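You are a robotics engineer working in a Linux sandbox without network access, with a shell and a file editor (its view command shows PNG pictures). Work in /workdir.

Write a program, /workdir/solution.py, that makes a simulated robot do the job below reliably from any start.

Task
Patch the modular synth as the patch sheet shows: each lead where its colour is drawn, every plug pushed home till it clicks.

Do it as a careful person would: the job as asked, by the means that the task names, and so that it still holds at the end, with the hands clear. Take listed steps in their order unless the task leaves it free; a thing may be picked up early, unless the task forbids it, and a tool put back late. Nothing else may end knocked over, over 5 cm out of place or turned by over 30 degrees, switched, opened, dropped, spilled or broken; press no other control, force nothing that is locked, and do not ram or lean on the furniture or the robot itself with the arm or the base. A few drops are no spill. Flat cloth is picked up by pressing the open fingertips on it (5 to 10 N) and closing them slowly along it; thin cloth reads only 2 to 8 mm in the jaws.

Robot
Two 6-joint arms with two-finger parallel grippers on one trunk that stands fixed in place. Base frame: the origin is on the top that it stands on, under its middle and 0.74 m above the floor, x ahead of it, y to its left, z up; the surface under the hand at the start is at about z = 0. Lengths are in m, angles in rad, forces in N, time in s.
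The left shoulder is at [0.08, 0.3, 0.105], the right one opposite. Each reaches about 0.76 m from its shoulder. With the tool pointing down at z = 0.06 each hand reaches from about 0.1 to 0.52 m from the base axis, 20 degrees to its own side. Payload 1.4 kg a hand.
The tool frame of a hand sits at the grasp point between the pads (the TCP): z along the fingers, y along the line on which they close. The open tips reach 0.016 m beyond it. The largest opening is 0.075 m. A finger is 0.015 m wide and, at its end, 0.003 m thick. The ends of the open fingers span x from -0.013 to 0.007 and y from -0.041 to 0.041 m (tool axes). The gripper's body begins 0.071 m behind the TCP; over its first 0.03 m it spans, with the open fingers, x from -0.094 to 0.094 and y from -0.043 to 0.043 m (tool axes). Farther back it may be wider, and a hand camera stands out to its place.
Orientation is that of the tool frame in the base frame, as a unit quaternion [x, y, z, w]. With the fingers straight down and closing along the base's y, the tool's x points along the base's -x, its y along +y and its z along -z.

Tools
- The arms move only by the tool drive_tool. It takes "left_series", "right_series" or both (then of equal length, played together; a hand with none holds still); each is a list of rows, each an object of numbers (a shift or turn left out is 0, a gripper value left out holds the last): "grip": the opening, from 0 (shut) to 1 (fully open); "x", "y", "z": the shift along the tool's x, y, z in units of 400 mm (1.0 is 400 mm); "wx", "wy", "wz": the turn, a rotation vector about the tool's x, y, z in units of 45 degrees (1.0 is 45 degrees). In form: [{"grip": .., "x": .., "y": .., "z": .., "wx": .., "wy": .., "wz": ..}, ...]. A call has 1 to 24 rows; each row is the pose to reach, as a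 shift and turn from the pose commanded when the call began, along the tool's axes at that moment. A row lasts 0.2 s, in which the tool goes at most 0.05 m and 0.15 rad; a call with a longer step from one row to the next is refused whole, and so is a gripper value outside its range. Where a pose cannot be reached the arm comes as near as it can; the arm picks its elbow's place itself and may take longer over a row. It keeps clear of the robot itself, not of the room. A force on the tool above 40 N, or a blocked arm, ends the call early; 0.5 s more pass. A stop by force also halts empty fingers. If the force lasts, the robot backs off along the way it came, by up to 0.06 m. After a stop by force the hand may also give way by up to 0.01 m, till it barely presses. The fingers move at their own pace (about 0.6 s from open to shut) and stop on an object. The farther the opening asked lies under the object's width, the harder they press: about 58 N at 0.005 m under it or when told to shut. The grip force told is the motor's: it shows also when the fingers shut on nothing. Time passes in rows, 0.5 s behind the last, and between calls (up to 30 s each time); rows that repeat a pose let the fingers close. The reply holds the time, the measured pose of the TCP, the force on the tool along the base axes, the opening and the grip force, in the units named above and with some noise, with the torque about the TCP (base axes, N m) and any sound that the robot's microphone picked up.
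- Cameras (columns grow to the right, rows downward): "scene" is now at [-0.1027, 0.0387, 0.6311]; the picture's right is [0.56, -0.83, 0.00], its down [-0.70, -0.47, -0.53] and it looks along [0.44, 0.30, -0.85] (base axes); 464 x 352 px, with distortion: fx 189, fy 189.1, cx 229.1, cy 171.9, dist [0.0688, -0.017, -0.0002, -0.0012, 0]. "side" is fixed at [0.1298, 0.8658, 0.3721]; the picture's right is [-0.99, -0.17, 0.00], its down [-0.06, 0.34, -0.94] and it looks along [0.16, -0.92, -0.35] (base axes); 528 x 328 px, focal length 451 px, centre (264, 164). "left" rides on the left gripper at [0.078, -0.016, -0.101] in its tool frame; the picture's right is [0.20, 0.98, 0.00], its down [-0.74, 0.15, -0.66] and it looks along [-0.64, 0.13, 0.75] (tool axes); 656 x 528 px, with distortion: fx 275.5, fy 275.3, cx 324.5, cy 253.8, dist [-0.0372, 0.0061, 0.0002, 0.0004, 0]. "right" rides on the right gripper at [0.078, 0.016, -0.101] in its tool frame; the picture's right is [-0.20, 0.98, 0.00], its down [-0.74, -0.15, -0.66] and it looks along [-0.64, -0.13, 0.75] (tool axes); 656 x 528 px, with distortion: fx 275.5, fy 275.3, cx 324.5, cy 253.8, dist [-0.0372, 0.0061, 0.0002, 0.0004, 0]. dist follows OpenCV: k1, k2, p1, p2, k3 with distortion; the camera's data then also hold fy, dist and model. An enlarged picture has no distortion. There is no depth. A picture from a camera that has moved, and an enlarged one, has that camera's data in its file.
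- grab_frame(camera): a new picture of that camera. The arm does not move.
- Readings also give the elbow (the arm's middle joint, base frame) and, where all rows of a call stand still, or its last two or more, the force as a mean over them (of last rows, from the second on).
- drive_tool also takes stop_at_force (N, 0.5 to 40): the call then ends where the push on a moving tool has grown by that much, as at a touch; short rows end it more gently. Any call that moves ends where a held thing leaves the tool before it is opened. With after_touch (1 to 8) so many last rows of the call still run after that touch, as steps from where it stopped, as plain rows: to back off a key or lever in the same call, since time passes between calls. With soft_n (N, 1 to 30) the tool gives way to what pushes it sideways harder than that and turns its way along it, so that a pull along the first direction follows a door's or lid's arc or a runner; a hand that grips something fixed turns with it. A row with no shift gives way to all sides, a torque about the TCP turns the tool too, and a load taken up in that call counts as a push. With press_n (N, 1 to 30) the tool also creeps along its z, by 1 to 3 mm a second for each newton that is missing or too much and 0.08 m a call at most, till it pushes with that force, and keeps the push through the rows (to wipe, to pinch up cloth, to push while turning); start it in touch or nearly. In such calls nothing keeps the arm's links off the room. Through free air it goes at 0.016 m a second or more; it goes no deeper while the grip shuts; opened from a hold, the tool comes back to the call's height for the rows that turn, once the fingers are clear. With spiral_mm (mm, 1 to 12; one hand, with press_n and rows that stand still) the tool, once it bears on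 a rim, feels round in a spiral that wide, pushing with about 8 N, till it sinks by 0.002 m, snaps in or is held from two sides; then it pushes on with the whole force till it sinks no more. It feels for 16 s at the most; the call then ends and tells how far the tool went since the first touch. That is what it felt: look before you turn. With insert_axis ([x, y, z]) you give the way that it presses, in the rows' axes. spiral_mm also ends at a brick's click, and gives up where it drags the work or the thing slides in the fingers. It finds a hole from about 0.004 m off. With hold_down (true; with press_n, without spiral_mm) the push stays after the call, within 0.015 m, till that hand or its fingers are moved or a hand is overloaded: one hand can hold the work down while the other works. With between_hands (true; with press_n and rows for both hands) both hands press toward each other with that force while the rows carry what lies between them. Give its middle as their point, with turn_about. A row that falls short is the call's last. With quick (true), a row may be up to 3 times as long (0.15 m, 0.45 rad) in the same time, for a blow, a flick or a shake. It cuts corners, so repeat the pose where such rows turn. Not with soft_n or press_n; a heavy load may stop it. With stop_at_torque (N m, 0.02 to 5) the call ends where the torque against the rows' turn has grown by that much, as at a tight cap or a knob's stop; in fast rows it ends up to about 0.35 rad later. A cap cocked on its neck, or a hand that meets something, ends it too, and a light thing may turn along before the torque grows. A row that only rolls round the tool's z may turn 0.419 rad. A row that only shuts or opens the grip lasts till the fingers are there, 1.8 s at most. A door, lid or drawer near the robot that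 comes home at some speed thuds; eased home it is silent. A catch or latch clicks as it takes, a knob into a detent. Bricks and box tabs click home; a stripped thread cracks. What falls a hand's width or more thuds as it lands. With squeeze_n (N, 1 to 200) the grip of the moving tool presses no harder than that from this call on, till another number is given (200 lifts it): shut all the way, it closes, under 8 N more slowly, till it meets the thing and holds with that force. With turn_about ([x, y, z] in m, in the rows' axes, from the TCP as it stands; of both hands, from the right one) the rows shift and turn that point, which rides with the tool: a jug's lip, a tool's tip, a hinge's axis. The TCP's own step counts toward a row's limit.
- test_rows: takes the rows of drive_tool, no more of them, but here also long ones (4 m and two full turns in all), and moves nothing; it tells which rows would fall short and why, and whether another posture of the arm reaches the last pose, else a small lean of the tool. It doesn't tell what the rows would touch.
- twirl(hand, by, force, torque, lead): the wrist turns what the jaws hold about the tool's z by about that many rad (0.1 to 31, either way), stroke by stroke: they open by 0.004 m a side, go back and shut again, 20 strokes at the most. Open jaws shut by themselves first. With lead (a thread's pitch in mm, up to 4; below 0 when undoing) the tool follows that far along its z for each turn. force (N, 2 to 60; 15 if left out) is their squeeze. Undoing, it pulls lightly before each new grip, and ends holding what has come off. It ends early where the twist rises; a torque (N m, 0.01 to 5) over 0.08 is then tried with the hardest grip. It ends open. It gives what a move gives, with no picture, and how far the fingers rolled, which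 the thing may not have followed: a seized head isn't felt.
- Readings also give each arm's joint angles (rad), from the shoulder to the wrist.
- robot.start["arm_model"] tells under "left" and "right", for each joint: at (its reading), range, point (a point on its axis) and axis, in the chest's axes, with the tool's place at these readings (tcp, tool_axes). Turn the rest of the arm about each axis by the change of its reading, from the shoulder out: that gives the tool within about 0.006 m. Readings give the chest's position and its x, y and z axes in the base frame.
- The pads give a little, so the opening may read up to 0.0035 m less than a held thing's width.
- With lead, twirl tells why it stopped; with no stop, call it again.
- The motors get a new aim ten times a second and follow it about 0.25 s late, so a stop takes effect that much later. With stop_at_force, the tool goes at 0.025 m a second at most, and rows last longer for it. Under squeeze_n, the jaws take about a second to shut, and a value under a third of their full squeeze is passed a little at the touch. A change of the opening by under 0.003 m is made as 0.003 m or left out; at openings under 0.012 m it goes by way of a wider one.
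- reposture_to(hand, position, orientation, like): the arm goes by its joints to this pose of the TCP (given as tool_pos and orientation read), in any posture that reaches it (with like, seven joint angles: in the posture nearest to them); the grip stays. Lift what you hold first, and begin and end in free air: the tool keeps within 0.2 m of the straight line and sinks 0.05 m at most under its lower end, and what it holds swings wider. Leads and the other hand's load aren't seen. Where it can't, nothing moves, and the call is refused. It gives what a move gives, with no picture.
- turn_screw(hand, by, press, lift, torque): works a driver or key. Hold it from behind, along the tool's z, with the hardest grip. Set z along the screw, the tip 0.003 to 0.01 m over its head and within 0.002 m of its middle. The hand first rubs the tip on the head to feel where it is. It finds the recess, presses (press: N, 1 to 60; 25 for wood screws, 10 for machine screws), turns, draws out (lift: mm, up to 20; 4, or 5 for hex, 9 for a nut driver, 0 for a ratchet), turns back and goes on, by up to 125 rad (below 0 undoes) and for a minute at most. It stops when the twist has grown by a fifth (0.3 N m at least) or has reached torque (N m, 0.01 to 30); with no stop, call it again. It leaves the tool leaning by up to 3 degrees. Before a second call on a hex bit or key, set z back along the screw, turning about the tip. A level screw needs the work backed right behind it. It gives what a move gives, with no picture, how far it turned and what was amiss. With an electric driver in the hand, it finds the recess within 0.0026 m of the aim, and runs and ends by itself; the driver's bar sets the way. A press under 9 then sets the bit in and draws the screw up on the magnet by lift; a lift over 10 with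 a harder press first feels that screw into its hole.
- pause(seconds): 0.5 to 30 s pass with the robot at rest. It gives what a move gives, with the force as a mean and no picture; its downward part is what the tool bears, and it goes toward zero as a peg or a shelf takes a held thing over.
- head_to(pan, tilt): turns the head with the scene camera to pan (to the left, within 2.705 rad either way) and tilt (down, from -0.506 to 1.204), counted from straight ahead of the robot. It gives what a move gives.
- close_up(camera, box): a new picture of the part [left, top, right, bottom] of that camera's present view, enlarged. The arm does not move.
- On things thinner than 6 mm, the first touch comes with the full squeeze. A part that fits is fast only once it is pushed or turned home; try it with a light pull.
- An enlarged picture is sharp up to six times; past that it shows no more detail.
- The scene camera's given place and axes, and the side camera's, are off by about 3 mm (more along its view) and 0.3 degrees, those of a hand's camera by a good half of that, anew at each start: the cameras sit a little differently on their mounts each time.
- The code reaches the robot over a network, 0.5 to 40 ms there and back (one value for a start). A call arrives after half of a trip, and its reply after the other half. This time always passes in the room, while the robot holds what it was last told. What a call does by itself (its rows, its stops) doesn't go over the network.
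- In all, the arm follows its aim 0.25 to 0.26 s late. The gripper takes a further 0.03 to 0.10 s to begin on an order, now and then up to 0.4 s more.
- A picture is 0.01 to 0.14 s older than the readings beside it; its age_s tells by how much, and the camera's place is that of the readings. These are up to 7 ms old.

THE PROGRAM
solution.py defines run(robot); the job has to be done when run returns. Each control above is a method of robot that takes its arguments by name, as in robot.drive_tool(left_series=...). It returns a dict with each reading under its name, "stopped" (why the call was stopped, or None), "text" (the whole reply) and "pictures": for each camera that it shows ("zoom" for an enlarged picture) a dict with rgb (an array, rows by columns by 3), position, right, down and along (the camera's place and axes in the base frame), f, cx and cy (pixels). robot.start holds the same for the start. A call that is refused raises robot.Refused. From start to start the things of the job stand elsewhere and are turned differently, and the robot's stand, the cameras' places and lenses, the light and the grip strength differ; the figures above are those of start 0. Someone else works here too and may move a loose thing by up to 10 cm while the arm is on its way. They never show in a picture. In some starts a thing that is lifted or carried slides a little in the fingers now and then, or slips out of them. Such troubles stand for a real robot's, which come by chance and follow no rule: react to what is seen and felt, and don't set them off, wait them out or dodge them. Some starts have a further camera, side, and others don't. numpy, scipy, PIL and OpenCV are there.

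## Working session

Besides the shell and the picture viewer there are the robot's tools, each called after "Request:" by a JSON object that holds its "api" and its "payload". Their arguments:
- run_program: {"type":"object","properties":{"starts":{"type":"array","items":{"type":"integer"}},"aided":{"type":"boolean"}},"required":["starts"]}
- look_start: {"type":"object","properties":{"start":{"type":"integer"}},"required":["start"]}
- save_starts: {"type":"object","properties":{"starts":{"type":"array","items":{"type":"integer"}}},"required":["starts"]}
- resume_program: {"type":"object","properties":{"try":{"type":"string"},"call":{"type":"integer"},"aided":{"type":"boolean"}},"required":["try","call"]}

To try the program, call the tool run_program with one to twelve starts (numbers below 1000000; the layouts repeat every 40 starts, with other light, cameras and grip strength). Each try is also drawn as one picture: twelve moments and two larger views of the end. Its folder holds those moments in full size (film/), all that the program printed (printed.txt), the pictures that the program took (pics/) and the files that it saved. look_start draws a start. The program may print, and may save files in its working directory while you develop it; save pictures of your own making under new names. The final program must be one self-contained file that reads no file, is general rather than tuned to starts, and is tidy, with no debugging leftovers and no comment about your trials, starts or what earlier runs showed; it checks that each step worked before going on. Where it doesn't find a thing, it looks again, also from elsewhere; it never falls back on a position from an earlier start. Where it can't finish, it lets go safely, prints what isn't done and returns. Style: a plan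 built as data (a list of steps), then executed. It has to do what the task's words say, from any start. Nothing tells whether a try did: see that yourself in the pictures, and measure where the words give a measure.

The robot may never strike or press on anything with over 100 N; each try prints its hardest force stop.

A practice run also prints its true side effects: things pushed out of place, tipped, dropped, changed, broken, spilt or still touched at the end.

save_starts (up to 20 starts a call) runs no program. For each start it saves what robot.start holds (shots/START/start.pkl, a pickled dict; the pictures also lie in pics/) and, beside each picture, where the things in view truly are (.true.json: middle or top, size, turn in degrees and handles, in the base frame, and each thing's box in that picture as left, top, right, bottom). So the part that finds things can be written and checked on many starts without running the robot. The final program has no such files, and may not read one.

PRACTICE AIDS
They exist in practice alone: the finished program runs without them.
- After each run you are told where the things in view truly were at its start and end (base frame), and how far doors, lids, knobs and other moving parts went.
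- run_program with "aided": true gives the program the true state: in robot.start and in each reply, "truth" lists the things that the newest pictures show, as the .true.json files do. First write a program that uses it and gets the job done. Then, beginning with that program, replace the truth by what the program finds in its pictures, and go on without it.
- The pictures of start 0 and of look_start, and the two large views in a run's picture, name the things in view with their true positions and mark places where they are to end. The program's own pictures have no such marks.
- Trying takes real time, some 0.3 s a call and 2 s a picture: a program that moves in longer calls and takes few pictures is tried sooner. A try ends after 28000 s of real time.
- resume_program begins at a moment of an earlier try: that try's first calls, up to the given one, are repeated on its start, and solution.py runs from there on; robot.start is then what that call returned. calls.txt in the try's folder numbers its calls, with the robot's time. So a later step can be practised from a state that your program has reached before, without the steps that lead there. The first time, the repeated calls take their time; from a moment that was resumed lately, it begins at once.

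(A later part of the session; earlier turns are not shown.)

```bash
cd /workdir; ls; wc -l src/*.py; cat src/e_arm.py
```

```text
dev
pics
runs
shots
solution.py
src
start0
  170 src/a_base.py
  151 src/b_panel.py
  129 src/c_plug.py
   93 src/d_table.py
  302 src/e_arm.py
  740 src/f_job.py
   74 src/z_debug.py
 1659 total
# ---------------------------------------------------------------- the arms

JOINTS = [0, 1, 3, 4, 5, 6]
FRICTION_LAG = np.array([8, 13, 18, 22, 14, 13]) * 1e-3
FULL_OPENING = 0.075
GRASP = np.array([0.002, 0, 0.012])
FINGERTIP = 0.0175
SILHOUETTE = np.array([(0, -8, 17), (0, 8, 17), (18, -29, -66), (18, 29, -66), (18, -30, -105), (18, 30, -105)]) * MM
LEAD_REACH = 0.29
SPARE = 0.07
OVERHEAD = 0.17
STRIDE, TENSION, LANDING = 0.045, 6.0, 16.0
SAG = np.array([0.008, 0, 0.027])
BOWS = sorted((np.array([a, b, c]) for a in (0, -0.15, -0.35, 0.15) for b in (0, -0.15, -0.35, 0.2)
               for c in (0, -0.3, 0.3)), key=norm)


class Setback(Exception):
    """A step didn't work; the text tells what was seen or felt."""


class Snag(Setback):
    """Something, most likely a taut lead, holds a moving hand back."""


def as_rows(origin, poses):
    steps = [inv(origin) @ M for M in poses]
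    rows = [np.r_[M[:3, 3] / 0.4, rotvec(M[:3, :3]) / (np.pi / 4)] for M in steps]
    return [dict(zip(("x", "y", "z", "wx", "wy", "wz"), row.tolist())) for row in rows]


class Arm:
    """One arm with its camera. Its joints trail their aim by a lag that is learned and allowed for."""

    def __init__(self, job, name):
        self.job, self.name = job, name
        self.side = 1 if name == "left" else -1
        start = job.reply
        model, chest = start["arm_model"][name], np.array(start["chest position"])
        self.zero = np.array(model["at"])[JOINTS]
        self.limits = np.array(model["range"])[JOINTS].T
        self.pivots = np.array(model["point"])[JOINTS] + chest
        self.axes = np.array([unit(model["axis"][j]) for j in JOINTS])
        self.home = pose(Rotation.from_matrix(np.array(model["tool_axes"]).T).as_matrix(), model["tcp"] + chest)
        self.mount = np.array([0.0777, -0.016 * self.side, -0.1006])
        self.first_view = Picture(start["pictures"][name])
        self.first_pose = self.pose()
        self.camera_error = self.first_view.position - apply(self.first_pose, self.mount)
        self.sideways_error = 0.0
        self.cast = self.first_view.table_colour()
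        self.lag = np.c_[np.zeros(6), FRICTION_LAG]
        self.doubt = np.tile(np.diag([0.015, 0.005]) ** 2, (6, 1, 1))
        self.aim = self.joints()

    def pose(self):
        reply = self.job.reply
        return pose(Rotation.from_quat(reply[self.name + "_orientation"]).as_matrix(), reply[self.name + "_tool_pos"])

    def opening(self):
        return self.job.reply[self.name + "_gripper_width"]

    def force(self):
        return np.array(self.job.reply[self.name + "_ft_force"])

    def load(self):
        return norm(self.force())

    def joints(self):
        return self.solve(self.pose(), np.array(self.job.reply[self.name + "_joint angles"])[JOINTS])[0]

    def forward(self, q, with_axes=False):
        M, pivots, axes_ = np.eye(4), [], []
        for pivot, axis, angle in zip(self.pivots, self.axes, q - self.zero):
            pivots.append(apply(M, pivot))
            axes_.append(M[:3, :3] @ axis)
            M = M @ pose(rot(axis * angle), pivot, pivot)
        return (M @ self.home, np.array(pivots), np.array(axes_)) if with_axes else M @ self.home

    def solve(self, M, q):
        """Joint angles near q for the pose M, and how far they keep from their limits (below 0: out of reach)."""
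        for _ in range(30):
            now, pivots, axes_ = self.forward(q, True)
            error = np.r_[M[:3, 3] - now[:3, 3], 0.2 * rotvec(M[:3, :3] @ now[:3, :3].T)]
            if norm(error) < 2e-5:
                break
            J = np.r_[np.cross(axes_, now[:3, 3] - pivots).T, 0.2 * axes_.T]
            dq = J.T @ np.linalg.solve(J @ J.T + 1e-5 * np.eye(6), error)
            q = q + dq * min(1, 0.4 / abs(dq).max())
        q = np.r_[q[:5], (q[5] + np.pi) % (2 * np.pi) - np.pi]
        return q, min((q - self.limits[0]).min(), (self.limits[1] - q).min()) if norm(error) < 1e-3 else -1.0

    def reach(self, M):
        return max((self.solve(M, self.zero + change) for change in (0, np.array([0, -0.5, 0.7, -1.5, 0, 0]))),
                   key=lambda solution: solution[1])

    def nearest(self, M, q):
        """Joint angles well within their limits that keep the grasp point at its place in M and give up some turn."""
        def error(angles):
            now = self.forward(angles)
            shift, turn = apply(M, GRASP) - apply(now, GRASP), rotvec(M[:3, :3] @ now[:3, :3].T)
            return np.r_[shift / MM, 30 * turn, 6 * (angles - q)]

        low, high = self.limits + [[SPARE], [-SPARE]]
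        fit = least_squares(error, np.clip(q, low + 1e-4, high - 1e-4), bounds=(low, high), max_nfev=30)
        if norm(fit.fun[:6]) > 12:
            raise Setback(f"a pose is out of the {self.name} arm's reach")
        return fit.x

    def may_take(self, q):
        """Whether the robot's own check, which knows its body, lets the arm go to these joint angles."""
        path = np.linspace(self.joints(), q, 9)[1:]
        rows = as_rows(self.forward(self.aim), [self.forward(q) for q in path])
        with suppress(self.job.robot.Refused):
            return f"{len(rows)} (row" not in self.job.robot.test_rows(**{self.name + "_series": rows})["text"]
        return False

    def drive(self, rows, **options):
        """After a stop, the robot takes the measured poses of both arms as their aims."""
        reply = self.job.call("drive_tool", **{self.name + "_series": rows}, **options)
        self.job.heard += "".join(line for line in reply["text"].splitlines() if line.startswith("heard"))
        if reply["stopped"]:
            for arm in (self.job.left, self.job.right):
                arm.aim = arm.joints()
                arm.doubt[:, 0, 0] += 0.005 ** 2
        return reply

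    def push(self, by, force):
        """Go this way, given in the tool's axes, or only till the force is reached. Tells whether it was."""
        n = round(norm(by) / 0.006)
        self.aim = self.solve(self.forward(self.aim) @ pose(np.eye(3), by), self.aim)[0]
        rows = [dict(zip("xyz", (by / 0.4 * (i + 1) / n).tolist())) for i in range(n)]
        return bool(self.drive(rows, stop_at_force=force)["stopped"])

    def stride(self, path, **stop):
        """Go through these joint angles; tells how far each joint's aim then leads it, from -1 to 1."""
        q, aims = self.joints(), [self.aim]
        lead = np.clip((self.aim - q - self.lag[:, 0]) / self.lag[:, 1], -1, 1)
        for next_q in path:
            lead, q = np.clip(lead + 10 * (next_q - q) / self.lag[:, 1], -1, 1), next_q
            aim = q + self.lag[:, 0] + lead * self.lag[:, 1]
            distance, angle = apart(self.forward(aims[-1]), self.forward(aim))
            aims += list(np.linspace(aims[-1], aim, int(max(distance / 0.04, angle / 0.12)) + 2)[1:])
        aims += aims[-1:]
        for i in range(1, len(aims), 24):
            poses = [self.forward(aim) for aim in [self.aim, *aims[i:i + 24]]]
            self.aim = aims[:i + 24][-1]
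            reply = self.drive(as_rows(poses[0], poses[1:]), **stop)
            arrived = apart(self.pose(), poses[-1])[0] < 0.02
            if reply["stopped"] and stop:
                self.job.note("touched", self.name, reply["stopped"][:90])  #D
                return 0 * lead
            if reply["stopped"]:
                # An arm may be called blocked although it has arrived and nothing presses on it.
                if "blocked" not in reply["stopped"] or not arrived or self.load() > TENSION:
                    raise Setback(f"the {self.name} arm was stopped: {reply['stopped']}")
                self.job.note("called blocked", self.name, self.force())  #D
                lead = 0 * lead
            elif "out of reach" in reply["text"] and not arrived:
                self.aim = self.joints() + self.lag[:, 0] + lead * self.lag[:, 1]
                return 0 * lead
        return lead

    def follow(self, path, span=STRIDE):
        """Go through these joint angles `span` at a time, and step back where something holds the hand."""
        path = [self.joints(), *path]
        marks = np.array([apply(self.forward(q), [GRASP, self.mount]) for q in path])
        begun = 0
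        for i in range(1, len(path)):
            if i + 1 < len(path) and norm(marks[i + 1] - marks[begun], axis=1).max() < span:
                continue
            before = self.load()
            lead = self.stride(path[begun + 1:i + 1])
            deflection = apply(self.pose(), GRASP) - marks[i, 0]
            if self.load() > max(TENSION, before - 1) and deflection @ unit(self.force()) > 0.007:
                self.job.trace(self, path[i])  #D
                self.job.snap()  #D
                self.stride(path[max(begun - 1, 0):i][::-1])
                raise Snag(f"something holds the {self.name} hand back")
            begun = i
        self.job.trace(self, path[-1])  #D
        self.learn_lag(lead, norm(path[-1] - path[0]))

    def learn_lag(self, lead, travelled):
        """A Kalman step on each joint's offset and friction lag, from where the joint came to rest."""
        self.doubt += np.diag([0.006, 0.003]) ** 2 * min(travelled + 0.1, 1)
        for j, seen in enumerate(self.aim - self.joints()):
            if abs(lead[j]) == 1:
                h = np.array([1, lead[j]])
                gain = self.doubt[j] @ h / (h @ self.doubt[j] @ h + 0.004 ** 2)
                self.lag[j] += gain * (seen - h @ self.lag[j])
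                self.doubt[j] -= np.outer(gain, h @ self.doubt[j])
        self.lag[:, 1] = np.clip(self.lag[:, 1], 0.5 * FRICTION_LAG, 2 * FRICTION_LAG)

    def line(self, target, step, start=None):
        """Joint angles along the straight line to this pose, from where the arm is or from other joint angles."""
        path = [self.joints() if start is None else start]
        origin = self.forward(path[0])
        distance, angle = apart(origin, target)
        n = int(max(distance / step, angle / 0.09)) + 1
        for i in range(n):
            M = between(origin, target, (i + 1) / n)
            q, margin = self.solve(M, path[-1])
            path.append(q if margin > SPARE else self.nearest(M, path[-1]))
        return path[1:]

    def move(self, target, step=0.015):
        self.follow(self.line(target, step))

    def shift(self, by):
        self.move(shifted(self.pose(), by))

    def touch(self, target, step, **stop):
        """Go toward a pose that may lie a little inside something."""
        path = self.line(target, step)
        self.stride(path, **stop)
        self.job.trace(self, path[-1])  #D

    def land(self, target, step=0.005):
        """Like touch, but stop before leaning on what is there."""
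        self.touch(target, step, stop_at_force=LANDING)

    def heave(self, lifted, moved, lowered):
        """Bring a heavy thing through these poses in one go, aiming higher by as much as the arm gives way."""
        now = self.joints()
        marks = [now] + [self.solve(M, now)[0] for M in (shifted(lifted, SAG), shifted(moved, SAG), lowered)]
        legs = [np.linspace(a, b, int(abs(b - a).max() / 0.04) + 2)[1:] for a, b in zip(marks, marks[1:])]
        self.stride(legs[0])
        self.job.note("heave", self.pose()[:3, 3], self.force(), self.opening())  #D
        self.stride(np.vstack(legs[1:]))
        self.job.note("heave", self.pose()[:3, 3], self.force(), self.opening())  #D

    def travel(self, target, anchor=None, span=STRIDE):
        """Go to this pose by the joints, bowing the way as far as it takes to keep clear and a lead slack."""
        first, (last, margin) = self.joints(), self.reach(target)
        if margin < 0:
            raise Setback(f"a pose is out of the {self.name} arm's reach")
        distance, angle = apart(self.pose(), target)
        n = int(max(distance / 0.03, angle / 0.1, abs(last - first).max() / 0.11)) + 2
        t = np.linspace(0, 1, n + 1)[:, None]
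        routes = []
        for bow in BOWS:
            path = first + (last - first) * t + np.sin(np.pi * t) * np.r_[0, bow, 0, 0]
            path[1:] = np.clip(path[1:], self.limits[0] + SPARE, self.limits[1] - SPARE)
            poses = [self.forward(q) for q in path]
            room = np.array([min(self.job.clearance(self, M, self.opening()),
                                 1 if anchor is None else LEAD_REACH + 0.03 - norm(M[:3, 3] - anchor)) for M in poses])
            wanted = np.minimum(0.03, np.minimum(room[0] + 0.04 * t[:, 0], room[-1] + 0.04 * (1 - t[:, 0])) - 0.002)
            routes.append(((room - wanted).min(), path))
            if routes[-1][0] >= 0:
                break
        self.job.note("route", self.name, len(routes), round(max(r[0] for r in routes), 3))  #D
        self.follow(max(routes, key=lambda route: route[0])[1][1:], span)

    def overhead(self, q):
        """Joint angles from q straight up over the hanging cables, as far as the arm gets."""
        M = self.forward(q)
        for rise in np.array([1, 0.6, 0.3]) * max(0, OVERHEAD - M[2, 3]):
            with suppress(Setback):
                return self.line(shifted(M, UP * rise), 0.02, q)
        return [q]

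    def come_down(self, target, anchor=None, span=STRIDE):
        """Go to this pose from above, so that no cable is swept along."""
        q, margin = self.reach(target)
        if margin < 0:
            raise Setback(f"a pose is out of the {self.name} arm's reach")
        *path, top = [q, *self.overhead(q)]
        self.travel(self.forward(top), anchor, span)
        self.follow(path[::-1])

    def go_up(self):
        self.follow(self.overhead(self.joints()))

    def grip(self, opening):
        """Open or shut the fingers; tells where they came to rest."""
        self.drive([{"grip": opening / FULL_OPENING}] * 2)
        self.doubt[:, 0, 0] += 0.005 ** 2
        self.job.note("grip", self.name, opening, self.opening())  #D
        return self.opening()

    def view(self):
        data = self.job.robot.grab_frame(camera=self.name)["pictures"][self.name]
        picture = Picture(data, self.cast, self.camera_error + self.pose()[:3, 1] * self.sideways_error)
        picture.leave_out(apply(self.pose(), SILHOUETTE))
        return picture

    def close_view(self, point, radius):
        point = apply(self.first_pose @ inv(self.pose()), point)
        data = self.job.close_up(self.name, self.first_view, point, radius)
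        return Picture(data, self.cast, self.camera_error + self.pose()[:3, 1] * self.sideways_error)

    def hull(self, opening):
        """Balls (x, y, z, radius) in the tool frame that cover the fingers, and balls for the rest of the hand."""
        half = opening / MM / 2
        fingers = [(x, side * (half + y), z, r) for side in (-1, 1) for x, y, z, r in (
            (0, 1, 12, 5), (-22, 3, -4, 7), (-41, 6, -21, 9), (-60, 9, -38, 10), (0, 4, -14, 8), (2, 14, -44, 14))]
        body = [(x, y, z, 16) for x, z in ((-74, -60), (-78, -86), (-38, -60), (10, -62)) for y in (-32, 0, 32)]
        body += [(0, 0, z, 40) for z in (-110, -150, -190)]
        body += [(85, -16 * self.side, -105, 18), (55, -11 * self.side, -85, 10)]
        return np.array(fingers) * MM, np.array(body) * MM
```

```bash
cd /workdir; cat src/f_job.py
```

```text
# ---------------------------------------------------------------- the job

CLUTTER = 0.015
PLUG_WIDTH, PIN_WIDTH, CHEEK_WIDTH = (0.008, 0.0118), (0.0008, 0.0045), (0.007, 0.014)
PICK_OPENING = 0.022
# The angles between plug and fingers at which a plug may be picked up, each with its cost.
SKEWS = {-55: 0, -60: 0.05, -65: 0.1, -51: 0.15, 80: 0.05, 90: 0.1, 70: 0.1, 100: 0.3, 108: 0.5,
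         118: 1.1, 128: 1.1, -85: 1.1, -105: 1.1, -118: 1.1}
# Beyond this skew the right hand can't take the plug, which is then only moved to a freer place.
HANDY_SKEWS = (-70, 110)
LEANS = (0, -12, 12, -24, 24)
PIN_HOLD, BODY_HOLD = UP * (FINGERTIP + 0.003), UP * (FINGERTIP + 0.010)
HANGING_LENGTH = 0.355
RAKE_LENGTH = 0.08
# The plan is gone through once for each of these numbers, with so many attempts at each step that is still open.
ROUNDS = (4, 4, 3)
PATIENCE = 20
MOST_HEAVES = 4

# `loops` names the other leads that will hang from the panel by the time this lead's second plug is picked up.
Step = namedtuple("Step", "colour jack loops")
Way = namedtuple("Way", "cost skew lean offset")


def meetings(anchor):
    """The plug's poses where it changes hands: above the hanging loops and within its lead's reach."""
    aside = 0 if anchor is None else np.clip(anchor[1] - 0.29, 0, 0.045)
    return (plug_at([0.29, 0.07 + aside, 0.19], heading(-118 + 180 * aside)),
            plug_at([0.295, 0.065 + aside, 0.195], heading(-76 + 200 * aside)))


def holding(plug, side, skew):
    """The left tool's pose that holds this plug from `side`, the plug at `skew` degrees to the fingers.

    With a skew below 0 the plug points away from the hand's camera, with one above 0 toward it.
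    """
    ahead, a = plug[:3, 2], np.radians(skew)
    side = unit(side - ahead * (side @ ahead)) * np.sign(skew)
    R = axes(ahead * np.cos(a) - side * np.sin(a), ahead * np.sin(a) + side * np.cos(a))
    return pose(R, apply(plug, UP * (-0.018 if skew < 0 else -0.014)), GRASP)


def leaning(plug, degrees):
    """Upward, turned about the plug's axis."""
    return rot(plug[:3, 2] * np.radians(degrees)) @ UP


def on_pin(plug, gap=0.0):
    """The right tool's pose that holds this plug by its pin, or waits `gap` before that."""
    ahead = plug[:3, 2]
    return pose(axes(-ahead, np.cross(ahead, leaning(plug, 45))), apply(plug, UP * gap), PIN_HOLD)


def from_behind(plug, gap=0.0):
    """The left tool's pose that holds this plug along its fingers, or waits `gap` beside and behind that.

    The camera is rolled out to the right, since below the fingers it would catch in the hanging cable.
    """
    side = leaning(plug, -55)
    return pose(axes(plug[:3, 2], -side), apply(plug, UP * -0.6 * gap) + side * gap, BODY_HOLD)


def resting(arm):
    outward = heading(35 if arm.side > 0 else 15)
    return pose(axes(0.7 * outward - 0.7 * UP, -UP), [0.3, 0.45, 0.2] if arm.side > 0 else [0.3, -0.24, 0.2])


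class Job:
    def __init__(self, robot):
        self.robot, self.reply = robot, robot.start
        self.left, self.right = Arm(self, "left"), Arm(self, "right")
        self.scene = Picture(robot.start["pictures"]["scene"])
        self.cast = self.scene.table_colour()
        self.panel = None
        self.table = None
        self.patch = {}
        self.plugged = {}
        self.heard = ""
        self.holder = None
        self.held = None
        self.skew = None
        self.setbacks = 0
        self.snags = Counter()
        self.heaves = 0
        self.stood = None
        self.tried = []
        self.misreading = {"left": np.zeros(3), "right": np.zeros(3)}

    def note(self, *args, **more): pass  #D
    def trace(self, *args): pass  #D
    def snap(self, *args): pass  #D
    def call(self, control, **arguments):
        try:
            self.reply = getattr(self.robot, control)(**arguments)
        except self.robot.Refused as refusal:
            raise Setback(f"{control} was refused: {refusal}") from refusal
        return self.reply

    def close_up(self, camera, view, point, radius):
        """An enlarged picture of what lies within `radius` of the point in this view of the camera."""
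        half = view.size / 2 * min(1.0, 2 * radius / MM * view.scale(point) / view.size[0])
        centre = np.clip(view.project(point), half, view.size - half)
        box = np.round(np.r_[centre - half, centre + half]).astype(int).tolist()
        return self.robot.close_up(camera=camera, box=box)["pictures"]["zoom"]

    def scene_view(self, point, radius):
        return Picture(self.close_up("scene", self.scene, np.array(point), radius), self.cast)

    # ---- what is where

    def seated(self, jack):
        """The pose of a plug that is home in this jack."""
        return plug_at(apply(self.panel, on_panel(JACKS[jack])), -self.panel[:3, 2])

    def anchor(self, colour):
        """Where this lead's cable leaves a plug that is already home, if one is."""
        ends = [apply(self.seated(jack), PLUG_TAIL) for jack, c in self.plugged.items() if c == colour]
        return ends[0] if ends else None

    def under_loop(self, colour, places):
        """How likely these places on the table are to lie under this lead once it is patched, from 0 to 1."""
        u, v, h = apply(inv(self.panel), places).T
        left, right = sorted(JACKS[jack][0] * MM for jack in self.patch[colour])
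        beside, beyond = np.maximum(left - u, u - right), (h - v) * np.sqrt(0.5) - 0.18
        return np.clip(1 - np.maximum(beside, beyond) / 0.05, 0, 1)

    def off_synth(self, place):
        """The level direction that leads from the synth's foot to this place, and the distance."""
        u, v, h = apply(inv(self.panel), place)
        gap = np.array([u, (v - h) * np.sqrt(0.5)])
        gap -= np.clip(gap, [-0.152, -0.046], [0.152, 0.085]) + [0, 1e-4]
        return unit(self.panel[:3, 0] * gap[0] + np.cross(UP, self.panel[:3, 0]) * gap[1]), norm(gap)

    def raised(self, M, height):
        """The pose M lifted off the table; next to the synth it backs away as it rises."""
        away, distance = self.off_synth(M[:3, 3])
        return shifted(M, UP * height + away * max(0, height - 0.02) * np.clip((0.11 - distance) / 0.04, 0, 1))

    def clearance(self, arm, M, opening, over_table=True):
        """How far the hand at M keeps from the table, its arm's foot, the synth with knobs and plugs, and the sheet."""
        fingers, body = arm.hull(opening)
        balls = np.vstack([fingers, body])
        points, radii = apply(M, balls[:, :3]), balls[:, 3]
        height = points[:, 2] - radii
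        foot = norm(points - np.minimum(points * UP, 0.1) - arm.pivots[0] * [1, 1, 0], axis=1) - radii - 0.05
        room = [height[len(fingers):].min() - CLUTTER, height.min() if over_table else 1, foot.min()]
        if self.panel is not None:
            u, v, h = apply(inv(self.panel), points).T
            back = (v - h) * np.sqrt(0.5)
            outside = np.c_[abs(u) - 0.152, np.max([h - 0.004, -0.046 - back, points[:, 2] - 0.128], 0)]
            synth = norm(np.maximum(outside, 0), axis=1) + np.minimum(outside.max(1), 0)
            sheet = 0.08 + 0.3 * points[:, 2] - back
            posts = [(uv, 0.008, 0.010) for uv in KNOBS]
            posts += [(JACKS[jack], z, 0.007) for jack in self.plugged for z in (0.008, 0.02, 0.032, 0.045)]
            gaps = [norm(np.c_[u, v, h] - on_panel(uv, z), axis=1) - r for uv, z, r in posts]
            room.append((np.min([synth, sheet] + gaps, 0) - radii).min())
        return min(room)

    def withdraw(self, arm):
        """Take an empty hand to its rest. Where a lead holds it back, turn the camera down and rise out of it."""
        for roll in (0, -60, 60):
            with suppress(Setback):
                if apart(arm.pose(), resting(arm))[0] > 0.04:
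                    arm.travel(resting(arm))
                return
            with suppress(Setback):
                now = arm.pose()
                level = axes(now[:3, 2] * [1, 1, 0] + 0.01 * heading(0), -UP) @ rot(UP * np.radians(roll))
                arm.travel(pose(level, np.r_[now[:2, 3], max(now[2, 3], 0.17)]))
                arm.shift(UP * (0.34 - arm.pose()[2, 3]))
        raise Setback(f"the {arm.name} hand doesn't come free")

    def find_synth(self):
        last = [] if self.panel is None else [self.panel[:2, 3]]
        for x, y in last + [(0.45, 0.16), (0.42, -0.05), (0.42, 0.35)]:
            picture = self.scene_view([x + 0.015, y, 0.12], 0.3)
            M, score = search_panel(picture, facing_robot([x, y, PANEL_HEIGHT], PANEL_SLOPE), 170,
                                    range(-18, 19, 3), (0.93, 1, 1.07))
            self.note("synth", round(score, 2), M[:3, 3])  #D
            if score > 0.37:
                M = fit_panel(picture, M)[0]
                ray = M[:3, 3] - picture.position
                place = picture.position + ray * (PANEL_HEIGHT - picture.position[2]) / ray[2]
                yaw = np.arctan2(M[0, 0], -M[1, 0])
                self.panel = pose(rot(UP * yaw) @ facing_robot(place, PANEL_SLOPE)[:3, :3], place)
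                self.note("panel at", place, np.degrees(yaw).round(1), picture=picture)  #D
                return picture
        raise Setback("the synth isn't in sight")

    def survey(self):
        """With both hands out of the way, find the synth, see which plugs are still in it and map the table."""
        self.withdraw(self.right)
        self.withdraw(self.left)
        picture = self.find_synth()
        for jack in list(self.plugged):
            body = picture.project(apply(self.seated(jack), BODY[None] * [0.6, 0.6, 1]))
            if sum(sample(picture.tint(colour), body).mean() for colour in COLOURS) < 0.26:
                self.note("UNSEATED", jack)  #D
                del self.plugged[jack]
        self.map_table([self.scene_view([x, y, 0], 0.23) for x, y in ((0.3, 0), (0.3, 0.33), (0.16, 0.13))])

    def map_table(self, pictures):
        self.table = TableMap(pictures, self.panel, [self.seated(jack) for jack in self.plugged])

    def begin(self):
        self.left.shift([-0.04, 0, 0.03])
        for arm in (self.right, self.left):
            arm.travel(resting(arm), span=1)
        for pan, tilt in ((0.12, 0.9), (0.3, 0.75), (-0.05, 0.8)):
            self.call("head_to", pan=pan, tilt=tilt)
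            self.scene = Picture(self.robot.grab_frame(camera="scene")["pictures"]["scene"])
            with suppress(Setback):
                self.survey()
                for radius in (0.3, 0.38):
                    self.patch = read_sheet(self.scene_view(self.panel[:3, 3] + [0.1, 0, 0.13], radius), self.panel)
                    if self.patch:
                        self.stood = self.panel
                        return
        raise Setback("the synth or its patch sheet can't be made out")

    def watch(self, arm, colour, guess, reach):
        """The pose of the plug that should be near `guess`, as this arm's camera and readings have it."""
        sights = []
        for radius in (0.03 + 0.7 * reach, 0.04 + 1.6 * reach):
            picture = arm.close_view(apply(guess, PLUG_MIDDLE), radius)
            depth = 0.004 + 0.3 * reach
            if self.holder is None:
                plug, match, share = fit_lying(picture, colour, guess, reach, depth)
            elif arm is self.left:
                spotted, match = spot_plug(picture, colour, guess, reach)
                plug, share = fit_plug(picture, colour, spotted, 0.12, depth)
            else:
                spotted, match = spot_plug(picture, colour, guess, reach, 0.007)
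                pivots = range(-42, 43, 7) if reach > 0.02 else (-5, 0, 5)
                plug, share = fit_front(picture, colour, spotted, self.left.pose()[:3, 1], pivots, depth)
            self.note("watch", arm.name, round(match, 2), round(share, 2), (plug[:3, 3] - guess[:3, 3]) * 1000, np.degrees(np.cross(guess[:3, 2], plug[:3, 2])).round(), "in tool", (inv(arm.pose()) @ plug)[:3, 3] * 1000, picture=picture, plug=plug)  #D
            if match > 0.22 and share > 0.28:
                sights.append((share, plug))
                if share > 0.5 or reach < 0.03:
                    break
            reach *= 1.5
        if not sights:
            raise Setback(f"the {arm.name} hand's camera doesn't show the {colour} plug where it should be")
        return max(sights, key=lambda sight: sight[0])[1]

    def holds(self, arm, widths):
        if not widths[0] < arm.opening() < widths[1]:
            raise Setback(f"the {arm.name} hand's opening reads {arm.opening() / MM:.1f} mm: it has no proper hold")

    # ---- picking a plug up

    def tried_at(self, plug):
        """The ways in which a plug was tried for at this place before; None stands for raking."""
        return [way for place, way in self.tried if norm(place - apply(plug, PLUG_MIDDLE)) < 0.012]

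    def way_to(self, plug):
        """The cheapest way to pick this plug up, if there is one. A way that was tried here in vain costs more."""
        others = sum(self.table.layers.values())
        others *= 1 - filled(others.shape, self.table.shadow(apply(plug, np.vstack([BODY, TAPER]) * [1.15, 1.15, 1])))
        others += 2 * cv2.erode(others, np.ones((6, 6)))
        across = np.cross(UP, plug[:3, 2])
        crowding = {}
        for offset in (0, -0.003, 0.003):
            spots = [apply(plug, UP * z) + across * (offset + side * (PICK_OPENING / 2 + d))
                     for side in (-1, 1) for d in (-0.001, 0.002, 0.005) for z in np.arange(-26, -5, 2) * MM]
            crowding[offset] = 2 * sample(others, self.table.shadow(np.array([spots]))).mean() + 30 * abs(offset)
        offset = min(crowding, key=crowding.get)
        ways, tried = [], [way for way in self.tried_at(plug) if way]
        for skew, lean in product(SKEWS, LEANS):
            M = holding(plug, leaning(plug, lean), skew)
            room = min(self.clearance(self.left, self.raised(M, z), PICK_OPENING, False) for z in (0, 0.02, 0.06))
            if room > 0.005:
                q, margin = self.left.reach(self.raised(M, -0.005))
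                margin = min(margin, self.left.solve(self.raised(M, 0.06), q)[1])
                cost = (crowding[offset] + SKEWS[skew] + (lean / 35) ** 2
                        + 60 * max(0, 0.02 - room) + 4 * max(0, 0.25 - margin)
                        + sum(0.3 + 0.5 * (abs(way.skew - skew) + abs(way.lean - lean) < 20) for way in tried))
                if margin > 0.08 and cost < 2.3:
                    ways.append((Way(cost, skew, lean, offset), q))
        return next((way for way, q in sorted(ways, key=lambda way: way[0]) if self.left.may_take(q)), None)

    def find_plugs(self, colour):
        """The loose plugs of this colour with their ways; if the head sees none, as the left hand sees them."""
        loose = 2 - list(self.plugged.values()).count(colour)
        for lookout in (None, [0.28, 0.33, 0.15], [0.28, 0.1, 0.13], [0.2, 0.12, 0.15]):
            if lookout:
                self.left.travel(pose(axes(-UP, -heading(0)), lookout))
< truncated lines 288-444 >
..., 3], rot([0, np.radians(self.skew), 0]) @ UP)
        right.grip(0.018)
        right.travel(on_pin(shifted(plug, self.misreading["right"]), 0.05), span=1)
        self.take(right, step.colour, plug, on_pin, 0.02, PIN_WIDTH)
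        left.grip(0.03)
        left.shift(left.pose()[:3, 2] * -0.05 + UP * 0.015)

    def take_back(self, step):
        left, right, meeting = self.left, self.right, meetings(self.anchor(step.colour))[1]
        right.move(shifted(on_pin(meeting), self.misreading["right"]), step=0.02)
        self.holds(right, PIN_WIDTH)
        plug = shifted(right.pose() @ self.held, -self.misreading["right"])
        left.travel(from_behind(shifted(meeting, self.misreading["left"]), 0.045), span=0.1)
        self.take(left, step.colour, plug, from_behind, 0.015, PLUG_WIDTH)
        self.held = plug_at(self.held[:3, 3] * [1, 0, 1], self.held[:3, 2] * [1, 0, 1])
        self.snap()  #D
        right.grip(0.018)
        right.shift(plug[:3, 2] * 0.03)
        right.travel(resting(right), span=0.1)
        self.holds(left, PLUG_WIDTH)

    # ---- pushing a plug home

    def sight_panel(self, picture, panel, reach):
        """The panel's pose as this picture of the left camera and that arm's readings have it."""
        panel, score = search_panel(picture, panel, reach, (-6, -3, 0, 3, 6), (0.92, 1, 1.08))
        panel, share = fit_panel(picture, panel)
        self.note("panel", round(score, 2), round(share, 2), panel[:3, 3], panel[:3, 2])  #D
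        if score < 0.31 or share < 0.07:
            self.note("lost", picture=picture, panel=panel)  #D
            raise Setback("the left hand's camera doesn't make out the panel")
        return panel

    def sight_jack(self, step, panel, reach=20):
        """From the left camera: the panel's pose, and the pin's tip in its frame, counted from the jack."""
        picture, tool = self.left.view(), self.left.pose()
        panel = self.sight_panel(picture, panel, reach)
        guesses = tool @ self.held, spot_plug(picture, step.colour, tool @ self.held, 0.006)[0]
        plug, share = max((fit_plug(picture, step.colour, guess, 0.004, 0.0002, 0.005) for guess in guesses),
                          key=lambda fit: fit[1])
        if share > 0.72 and abs((inv(tool) @ plug)[1, 3]) < 0.006:
            self.held = inv(tool) @ plug
        tip = apply(inv(panel) @ tool @ self.held, PLUG_TIP) - on_panel(JACKS[step.jack])
        self.note("in hand", round(share, 2), self.held[:3, 3] * 1000, self.held[:3, 2], "tip", tip * 1000, picture=picture, plug=tool @ self.held, panel=panel)  #D
        return panel, tip

    def facing_jack(self, jack, panel, roll, tip):
        """The left tool's pose that has the held plug square to the panel, its tip at `tip` from the jack."""
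        square = axes(-panel[:3, 2], -panel[:3, 1]) @ rot(UP * np.radians(roll))
        return pose(square @ axes(self.held[:3, 2], heading(0)).T, apply(panel, on_panel(JACKS[jack]) + tip),
                    apply(self.held, PLUG_TIP))

    def best_roll(self, jack):
        """The camera as far out to the right as the wrist and the plugs next to this jack allow."""
        def merit(roll):
            far, home = [self.facing_jack(jack, self.panel, roll, UP * height) for height in (0.055, -0.014)]
            return (-roll / 45 + 300 * min(self.clearance(self.left, home, 0.012), 0.003)
                    + 10 * min(self.left.reach(far)[1], self.left.reach(home)[1], 0.2))
        return max((-50, -40, -30, -20), key=merit)

    def probe(self, step, panel, target):
        """Touch the jack with the pin and feel on by steps. Tells where the tip is, and whether it has entered."""
        left = self.left
        left.touch(target, 0.004)
        panel, tip = self.sight_jack(step, panel)
        enough = np.clip(tip[2] - 0.0015, -0.0055, -0.003)
        for depth in (0.009, 0.016):
            if norm(tip[:2]) > 0.0025 or (tip[2] > -0.002 and left.load() > 11):
                break
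            left.touch(shifted(left.pose(), panel[:3, 2] * -depth), 0.004)
            panel, tip = self.sight_jack(step, panel)
            if norm(tip[:2]) < 0.0027 and tip[2] < enough:
                return tip, True
        return tip, False

    def regrip(self):
        """Let go of a plug that sticks in its jack, so that it settles straight, and take it anew."""
        self.left.grip(0.016)
        self.left.grip(0)
        self.holds(self.left, PLUG_WIDTH)

    def press(self, step, panel):
        """Push the entered plug harder and harder till it clicks. Tells where its tip is then."""
        left = self.left
        for force in (22, 26, 32, 38):
            left.push(self.held[:3, 2] * 0.144, force)
            self.note("push", force, self.reply["stopped"] and self.reply["stopped"][:17], self.reply["left_ft_force"], self.heard)  #D
            panel, tip = self.sight_jack(step, panel, 30)
            if "snap" in self.heard or norm(tip[:2]) > 0.004 or not -0.02 < tip[2] < -0.003:
                break
            if tip[2] < -0.008:
                self.regrip()
        return tip

    def back_off(self, step, panel, tip):
        """Take the pin off the panel or, with a pull too light to drag the synth, out of the jack."""
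        left = self.left
        for _ in range(5):
            if tip[2] > -0.006 or not left.push(self.held[:3, 2] * -0.024, 8):
                left.touch(shifted(left.pose(), panel[:3, 2] * (0.012 - 3 * np.clip(tip[2], -0.003, 0))), 0.01)
                return
            tip = self.sight_jack(step, panel, 30)[1]
            if tip[2] < -0.008:
                self.regrip()
        raise Setback("the plug sticks in the jack without having clicked")

    def push_home(self, step):
        left, roll, drift = self.left, self.best_roll(step.jack), np.zeros(3)
        self.note("roll", roll)  #D
        left.travel(self.facing_jack(step.jack, self.panel, roll, UP * 0.055), self.anchor(step.colour))
        self.holds(left, PLUG_WIDTH)
        panel, tip = self.sight_jack(step, self.panel, 44)
        for _ in range(12):
            for _ in range(4):
                left.move(self.facing_jack(step.jack, panel, roll, UP * (0.022 if tip[2] > 0.035 else 0.008)), 0.01)
                panel, tip = self.sight_jack(step, panel)
                if 0.004 < tip[2] < 0.012 and norm(tip[:2]) < 0.003:
                    break
            self.holds(left, PLUG_WIDTH)
            self.heard = ""
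            tip, entered = self.probe(step, panel, self.facing_jack(step.jack, panel, roll, UP * -0.007 - drift))
            if entered and "snap" not in self.heard:
                tip = self.press(step, panel)
            if "snap" in self.heard and tip[2] < -0.006:
                self.plugged[step.jack], self.holder = step.colour, None
                # The jaws centre the plug, so what it seems to be off centre is the camera's error.
                left.sideways_error += self.held[1, 3]
                left.grip(0.017)
                left.shift(panel[:3, 2] * 0.05 + UP * 0.01)
                left.shift(UP * 0.04)
                return
            self.back_off(step, panel, tip)
            if abs(tip[2]) < 0.003:
                # The tip stood on the panel, which tells how far from the camera it really is.
                ray = unit(apply(self.held, PLUG_TIP) - left.mount)
                self.held = shifted(self.held, ray * 0.7 * tip[2] / ray[2])
                drift = np.clip(drift + 0.45 * tip * [1, 1, 0], -0.005, 0.005)
            if tip[2] < -0.018:
                raise Setback("the plug has slid in the fingers")
            tip = UP * 0.012
        raise Setback("the plug didn't click")

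    # ---- when a step doesn't work

    def lay_down(self, arm, step):
        """Set the held plug down on a free spot, level, side-on to the robot and with its tail toward its lead."""
        anchor = self.anchor(step.colour)
        origin = self.table.middle(step.colour) if anchor is None else anchor
        spot = self.free_spot(step, origin)

        def merit(M):
            ahead = M[:3, :3] @ self.held[:3, 2]
            margin = min(arm.reach(shifted(M, UP * z))[1] for z in (0, 0.06))
            return (5 * min(margin, 0.2) + 40 * min(self.clearance(arm, M, 0.03, False), 0.025)
                    - abs(ahead[2]) - 0.4 * ahead[0] ** 2 + 0.3 * ahead @ unit(spot - origin))

        M = max((pose(axes(ahead * slant - UP, -ahead), spot + UP * 0.008, apply(self.held, PLUG_MIDDLE))
                 for ahead in map(heading, range(0, 360, 20)) for slant in (-0.6, 0, 0.7)), key=merit)
        lowest = apply(M @ self.held, [PLUG_TIP, PLUG_TAIL])[:, 2].min()
        M = shifted(M, UP * max(0, 0.008 - lowest))
        self.note("lay down", spot, M[:3, 2], M[:3, :3] @ self.held[:3, 2])  #D
        arm.come_down(shifted(M, UP * 0.06), anchor)
        arm.land(M, 0.015)

    def hooked(self, colour):
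        """The end of the synth (-1 left, 1 right, 0 neither) round whose front foot this lead seems to be looped."""
        if self.snags[colour] < 2 or self.anchor(colour) is not None:
            return 0
        lead = self.table.place(np.argwhere(self.table.layers[colour] > 0.5))
        for end in (-1, 1):
            corner = apply(self.panel, on_panel((138 * end, -65)))
            self.note("corner", end, norm((lead - corner)[:, :2], axis=1).min(initial=1))  #D
            if (norm((lead - corner)[:, :2], axis=1) < 0.018).any():
                return end
        return 0

    def unhook(self, colour, end):
        """Lift this end of the synth by its cheek and set it down a little farther back, outside the loop."""
        left, panel, cheek = self.left, self.panel, on_panel((146 * end, -25))
        backward = np.cross(UP, panel[:3, 0])
        room = min(0.05, 0.035 - (apply(panel, cheek) - apply(self.stood, cheek)) @ backward)
        far_foot = apply(panel, on_panel((-128 * end, 0))) * [1, 1, 0]
        lift, swing = [pose(rot(axis * end / 0.274), far_foot, far_foot) for axis in (backward * -0.02, UP * room)]

        def on_cheek(height):
            R = axes(-panel[:3, 2], -panel[:3, 1]) @ rot([0, np.radians(33), 0])
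            return pose(R, apply(panel, cheek + UP * height), UP * FINGERTIP)

        self.note("UNHOOK", room, self.clearance(left, on_cheek(0.012), 0.022))  #D
        if self.heaves >= MOST_HEAVES:
            raise Setback("the lead stays caught under the synth")
        self.snags[colour] -= 1
        if self.clearance(left, on_cheek(0.012), PICK_OPENING) < 0:
            return
        self.heaves += 1
        left.grip(PICK_OPENING)
        left.come_down(on_cheek(0.06))
        for height in (0.03, 0.012):
            panel = self.sight_panel(left.view(), panel, 44)
            left.move(on_cheek(height), 0.01)
        panel = self.sight_panel(left.view(), panel, 20)
        left.land(on_cheek(-0.008))
        left.grip(0)
        self.note("on cheek", picture=left.view(), panel=panel)  #D
        self.holds(left, CHEEK_WIDTH)
        left.heave(*[M @ left.pose() for M in (lift, swing @ lift, swing)])
        left.grip(PICK_OPENING)
        left.shift(panel[:3, 2] * 0.05)
        left.go_up()
        self.survey()

    def let_go(self, step):
        """Take the free hand away, then lay down what the other one holds."""
        holder, self.holder = self.holder, None
        for arm in sorted((self.right, self.left), key=lambda arm: arm is holder):
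            if apart(arm.pose(), resting(arm))[0] < 0.04:
                continue
            with suppress(Setback):
                if arm is holder and arm.opening() > PIN_WIDTH[0]:
                    arm.shift(arm.pose()[:3, 2] * -0.03)
                    self.lay_down(arm, step)
            with suppress(Setback):
                arm.grip(0.026)
                arm.shift(arm.pose()[:3, 2] * -0.045 + UP * 0.02)
                arm.go_up()
            with suppress(Setback):
                self.withdraw(arm)

    def plug_in(self, step):
        self.note("STEP", step)  #D
        try:
            self.survey()
            if end := self.hooked(step.colour):
                self.unhook(step.colour, end)
            self.pick_up(step)
            self.hand_over(step)
            self.take_back(step)
            self.push_home(step)
            self.setbacks, self.tried = 0, []
        except Setback as setback:
            print(f"{step.colour} into {step.jack}: {setback}")
            self.note("SETBACK", step.colour, step.jack, setback)  #D
            self.snap()  #D
            self.snags[step.colour] += isinstance(setback, Snag)
            self.setbacks += 1
            self.let_go(step)
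        if self.setbacks >= PATIENCE:
            raise Setback(f"{PATIENCE} attempts in a row brought no plug home")


def make_plan(job):
    """The steps, lead by lead and the left jack first, in the order that buries the fewest plugs under loops.

    A jack right below another one is served before that one, whose cable would hang in its way.
    """
    colours = list(job.patch)
    places = {c: np.array([apply(M, PLUG_MIDDLE) for M in job.table.plugs(c)[:2]] or [job.table.middle(c)])
              for c in colours}
    covers = {(a, b): a != b and job.table.covers(a, b) for a in colours for b in colours}

    def steps(order):
        ends = [(colour, jack) for colour in order for jack in sorted(job.patch[colour], key=JACKS.get)]
        ranked = []
        for _, jack in ends:
            column = [end for end in ends if abs(JACKS[end[1]][0] - JACKS[jack][0]) < 20]
            ranked += [end for end in sorted(column, key=lambda end: JACKS[end[1]][1])
                       if JACKS[end[1]][1] <= JACKS[jack][1] and end not in ranked]
        return [Step(colour, jack, order[:order.index(colour)]) for colour, jack in ranked]

    def cost(order):
        sequence = [step.colour for step in steps(order)]
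        total = 0.4 * sum(i - sequence.index(colour) for i, colour in enumerate(sequence))
        for a, b in permutations(colours, 2):
            begun = sequence[:sequence.index(b)].count(a)
            total += (begun == 2) * 2 * job.under_loop(a, places[b]).mean()
            total += (begun > 0) * (0.5 * covers[b, a] + 3 * places[b][:, 0].mean())
        return total

    return steps(min(permutations(colours), key=cost))


def run(robot):
    job, plan = Job(robot), []
    try:
        job.begin()
        plan = make_plan(job)
        job.note("plan", [step.jack for step in plan])  #D
        for attempts in ROUNDS:
            for step in plan:
                for _ in range(attempts):
                    if step.jack not in job.plugged:
                        job.plug_in(step)
            job.survey()
    except Setback as setback:
        print(f"Stopped: {setback}")
    missing = [f"{step.colour} into {step.jack}" for step in plan if step.jack not in job.plugged]
    print("All leads are patched." if plan and not missing else f"Not done: {', '.join(missing) or 'all leads'}")
```

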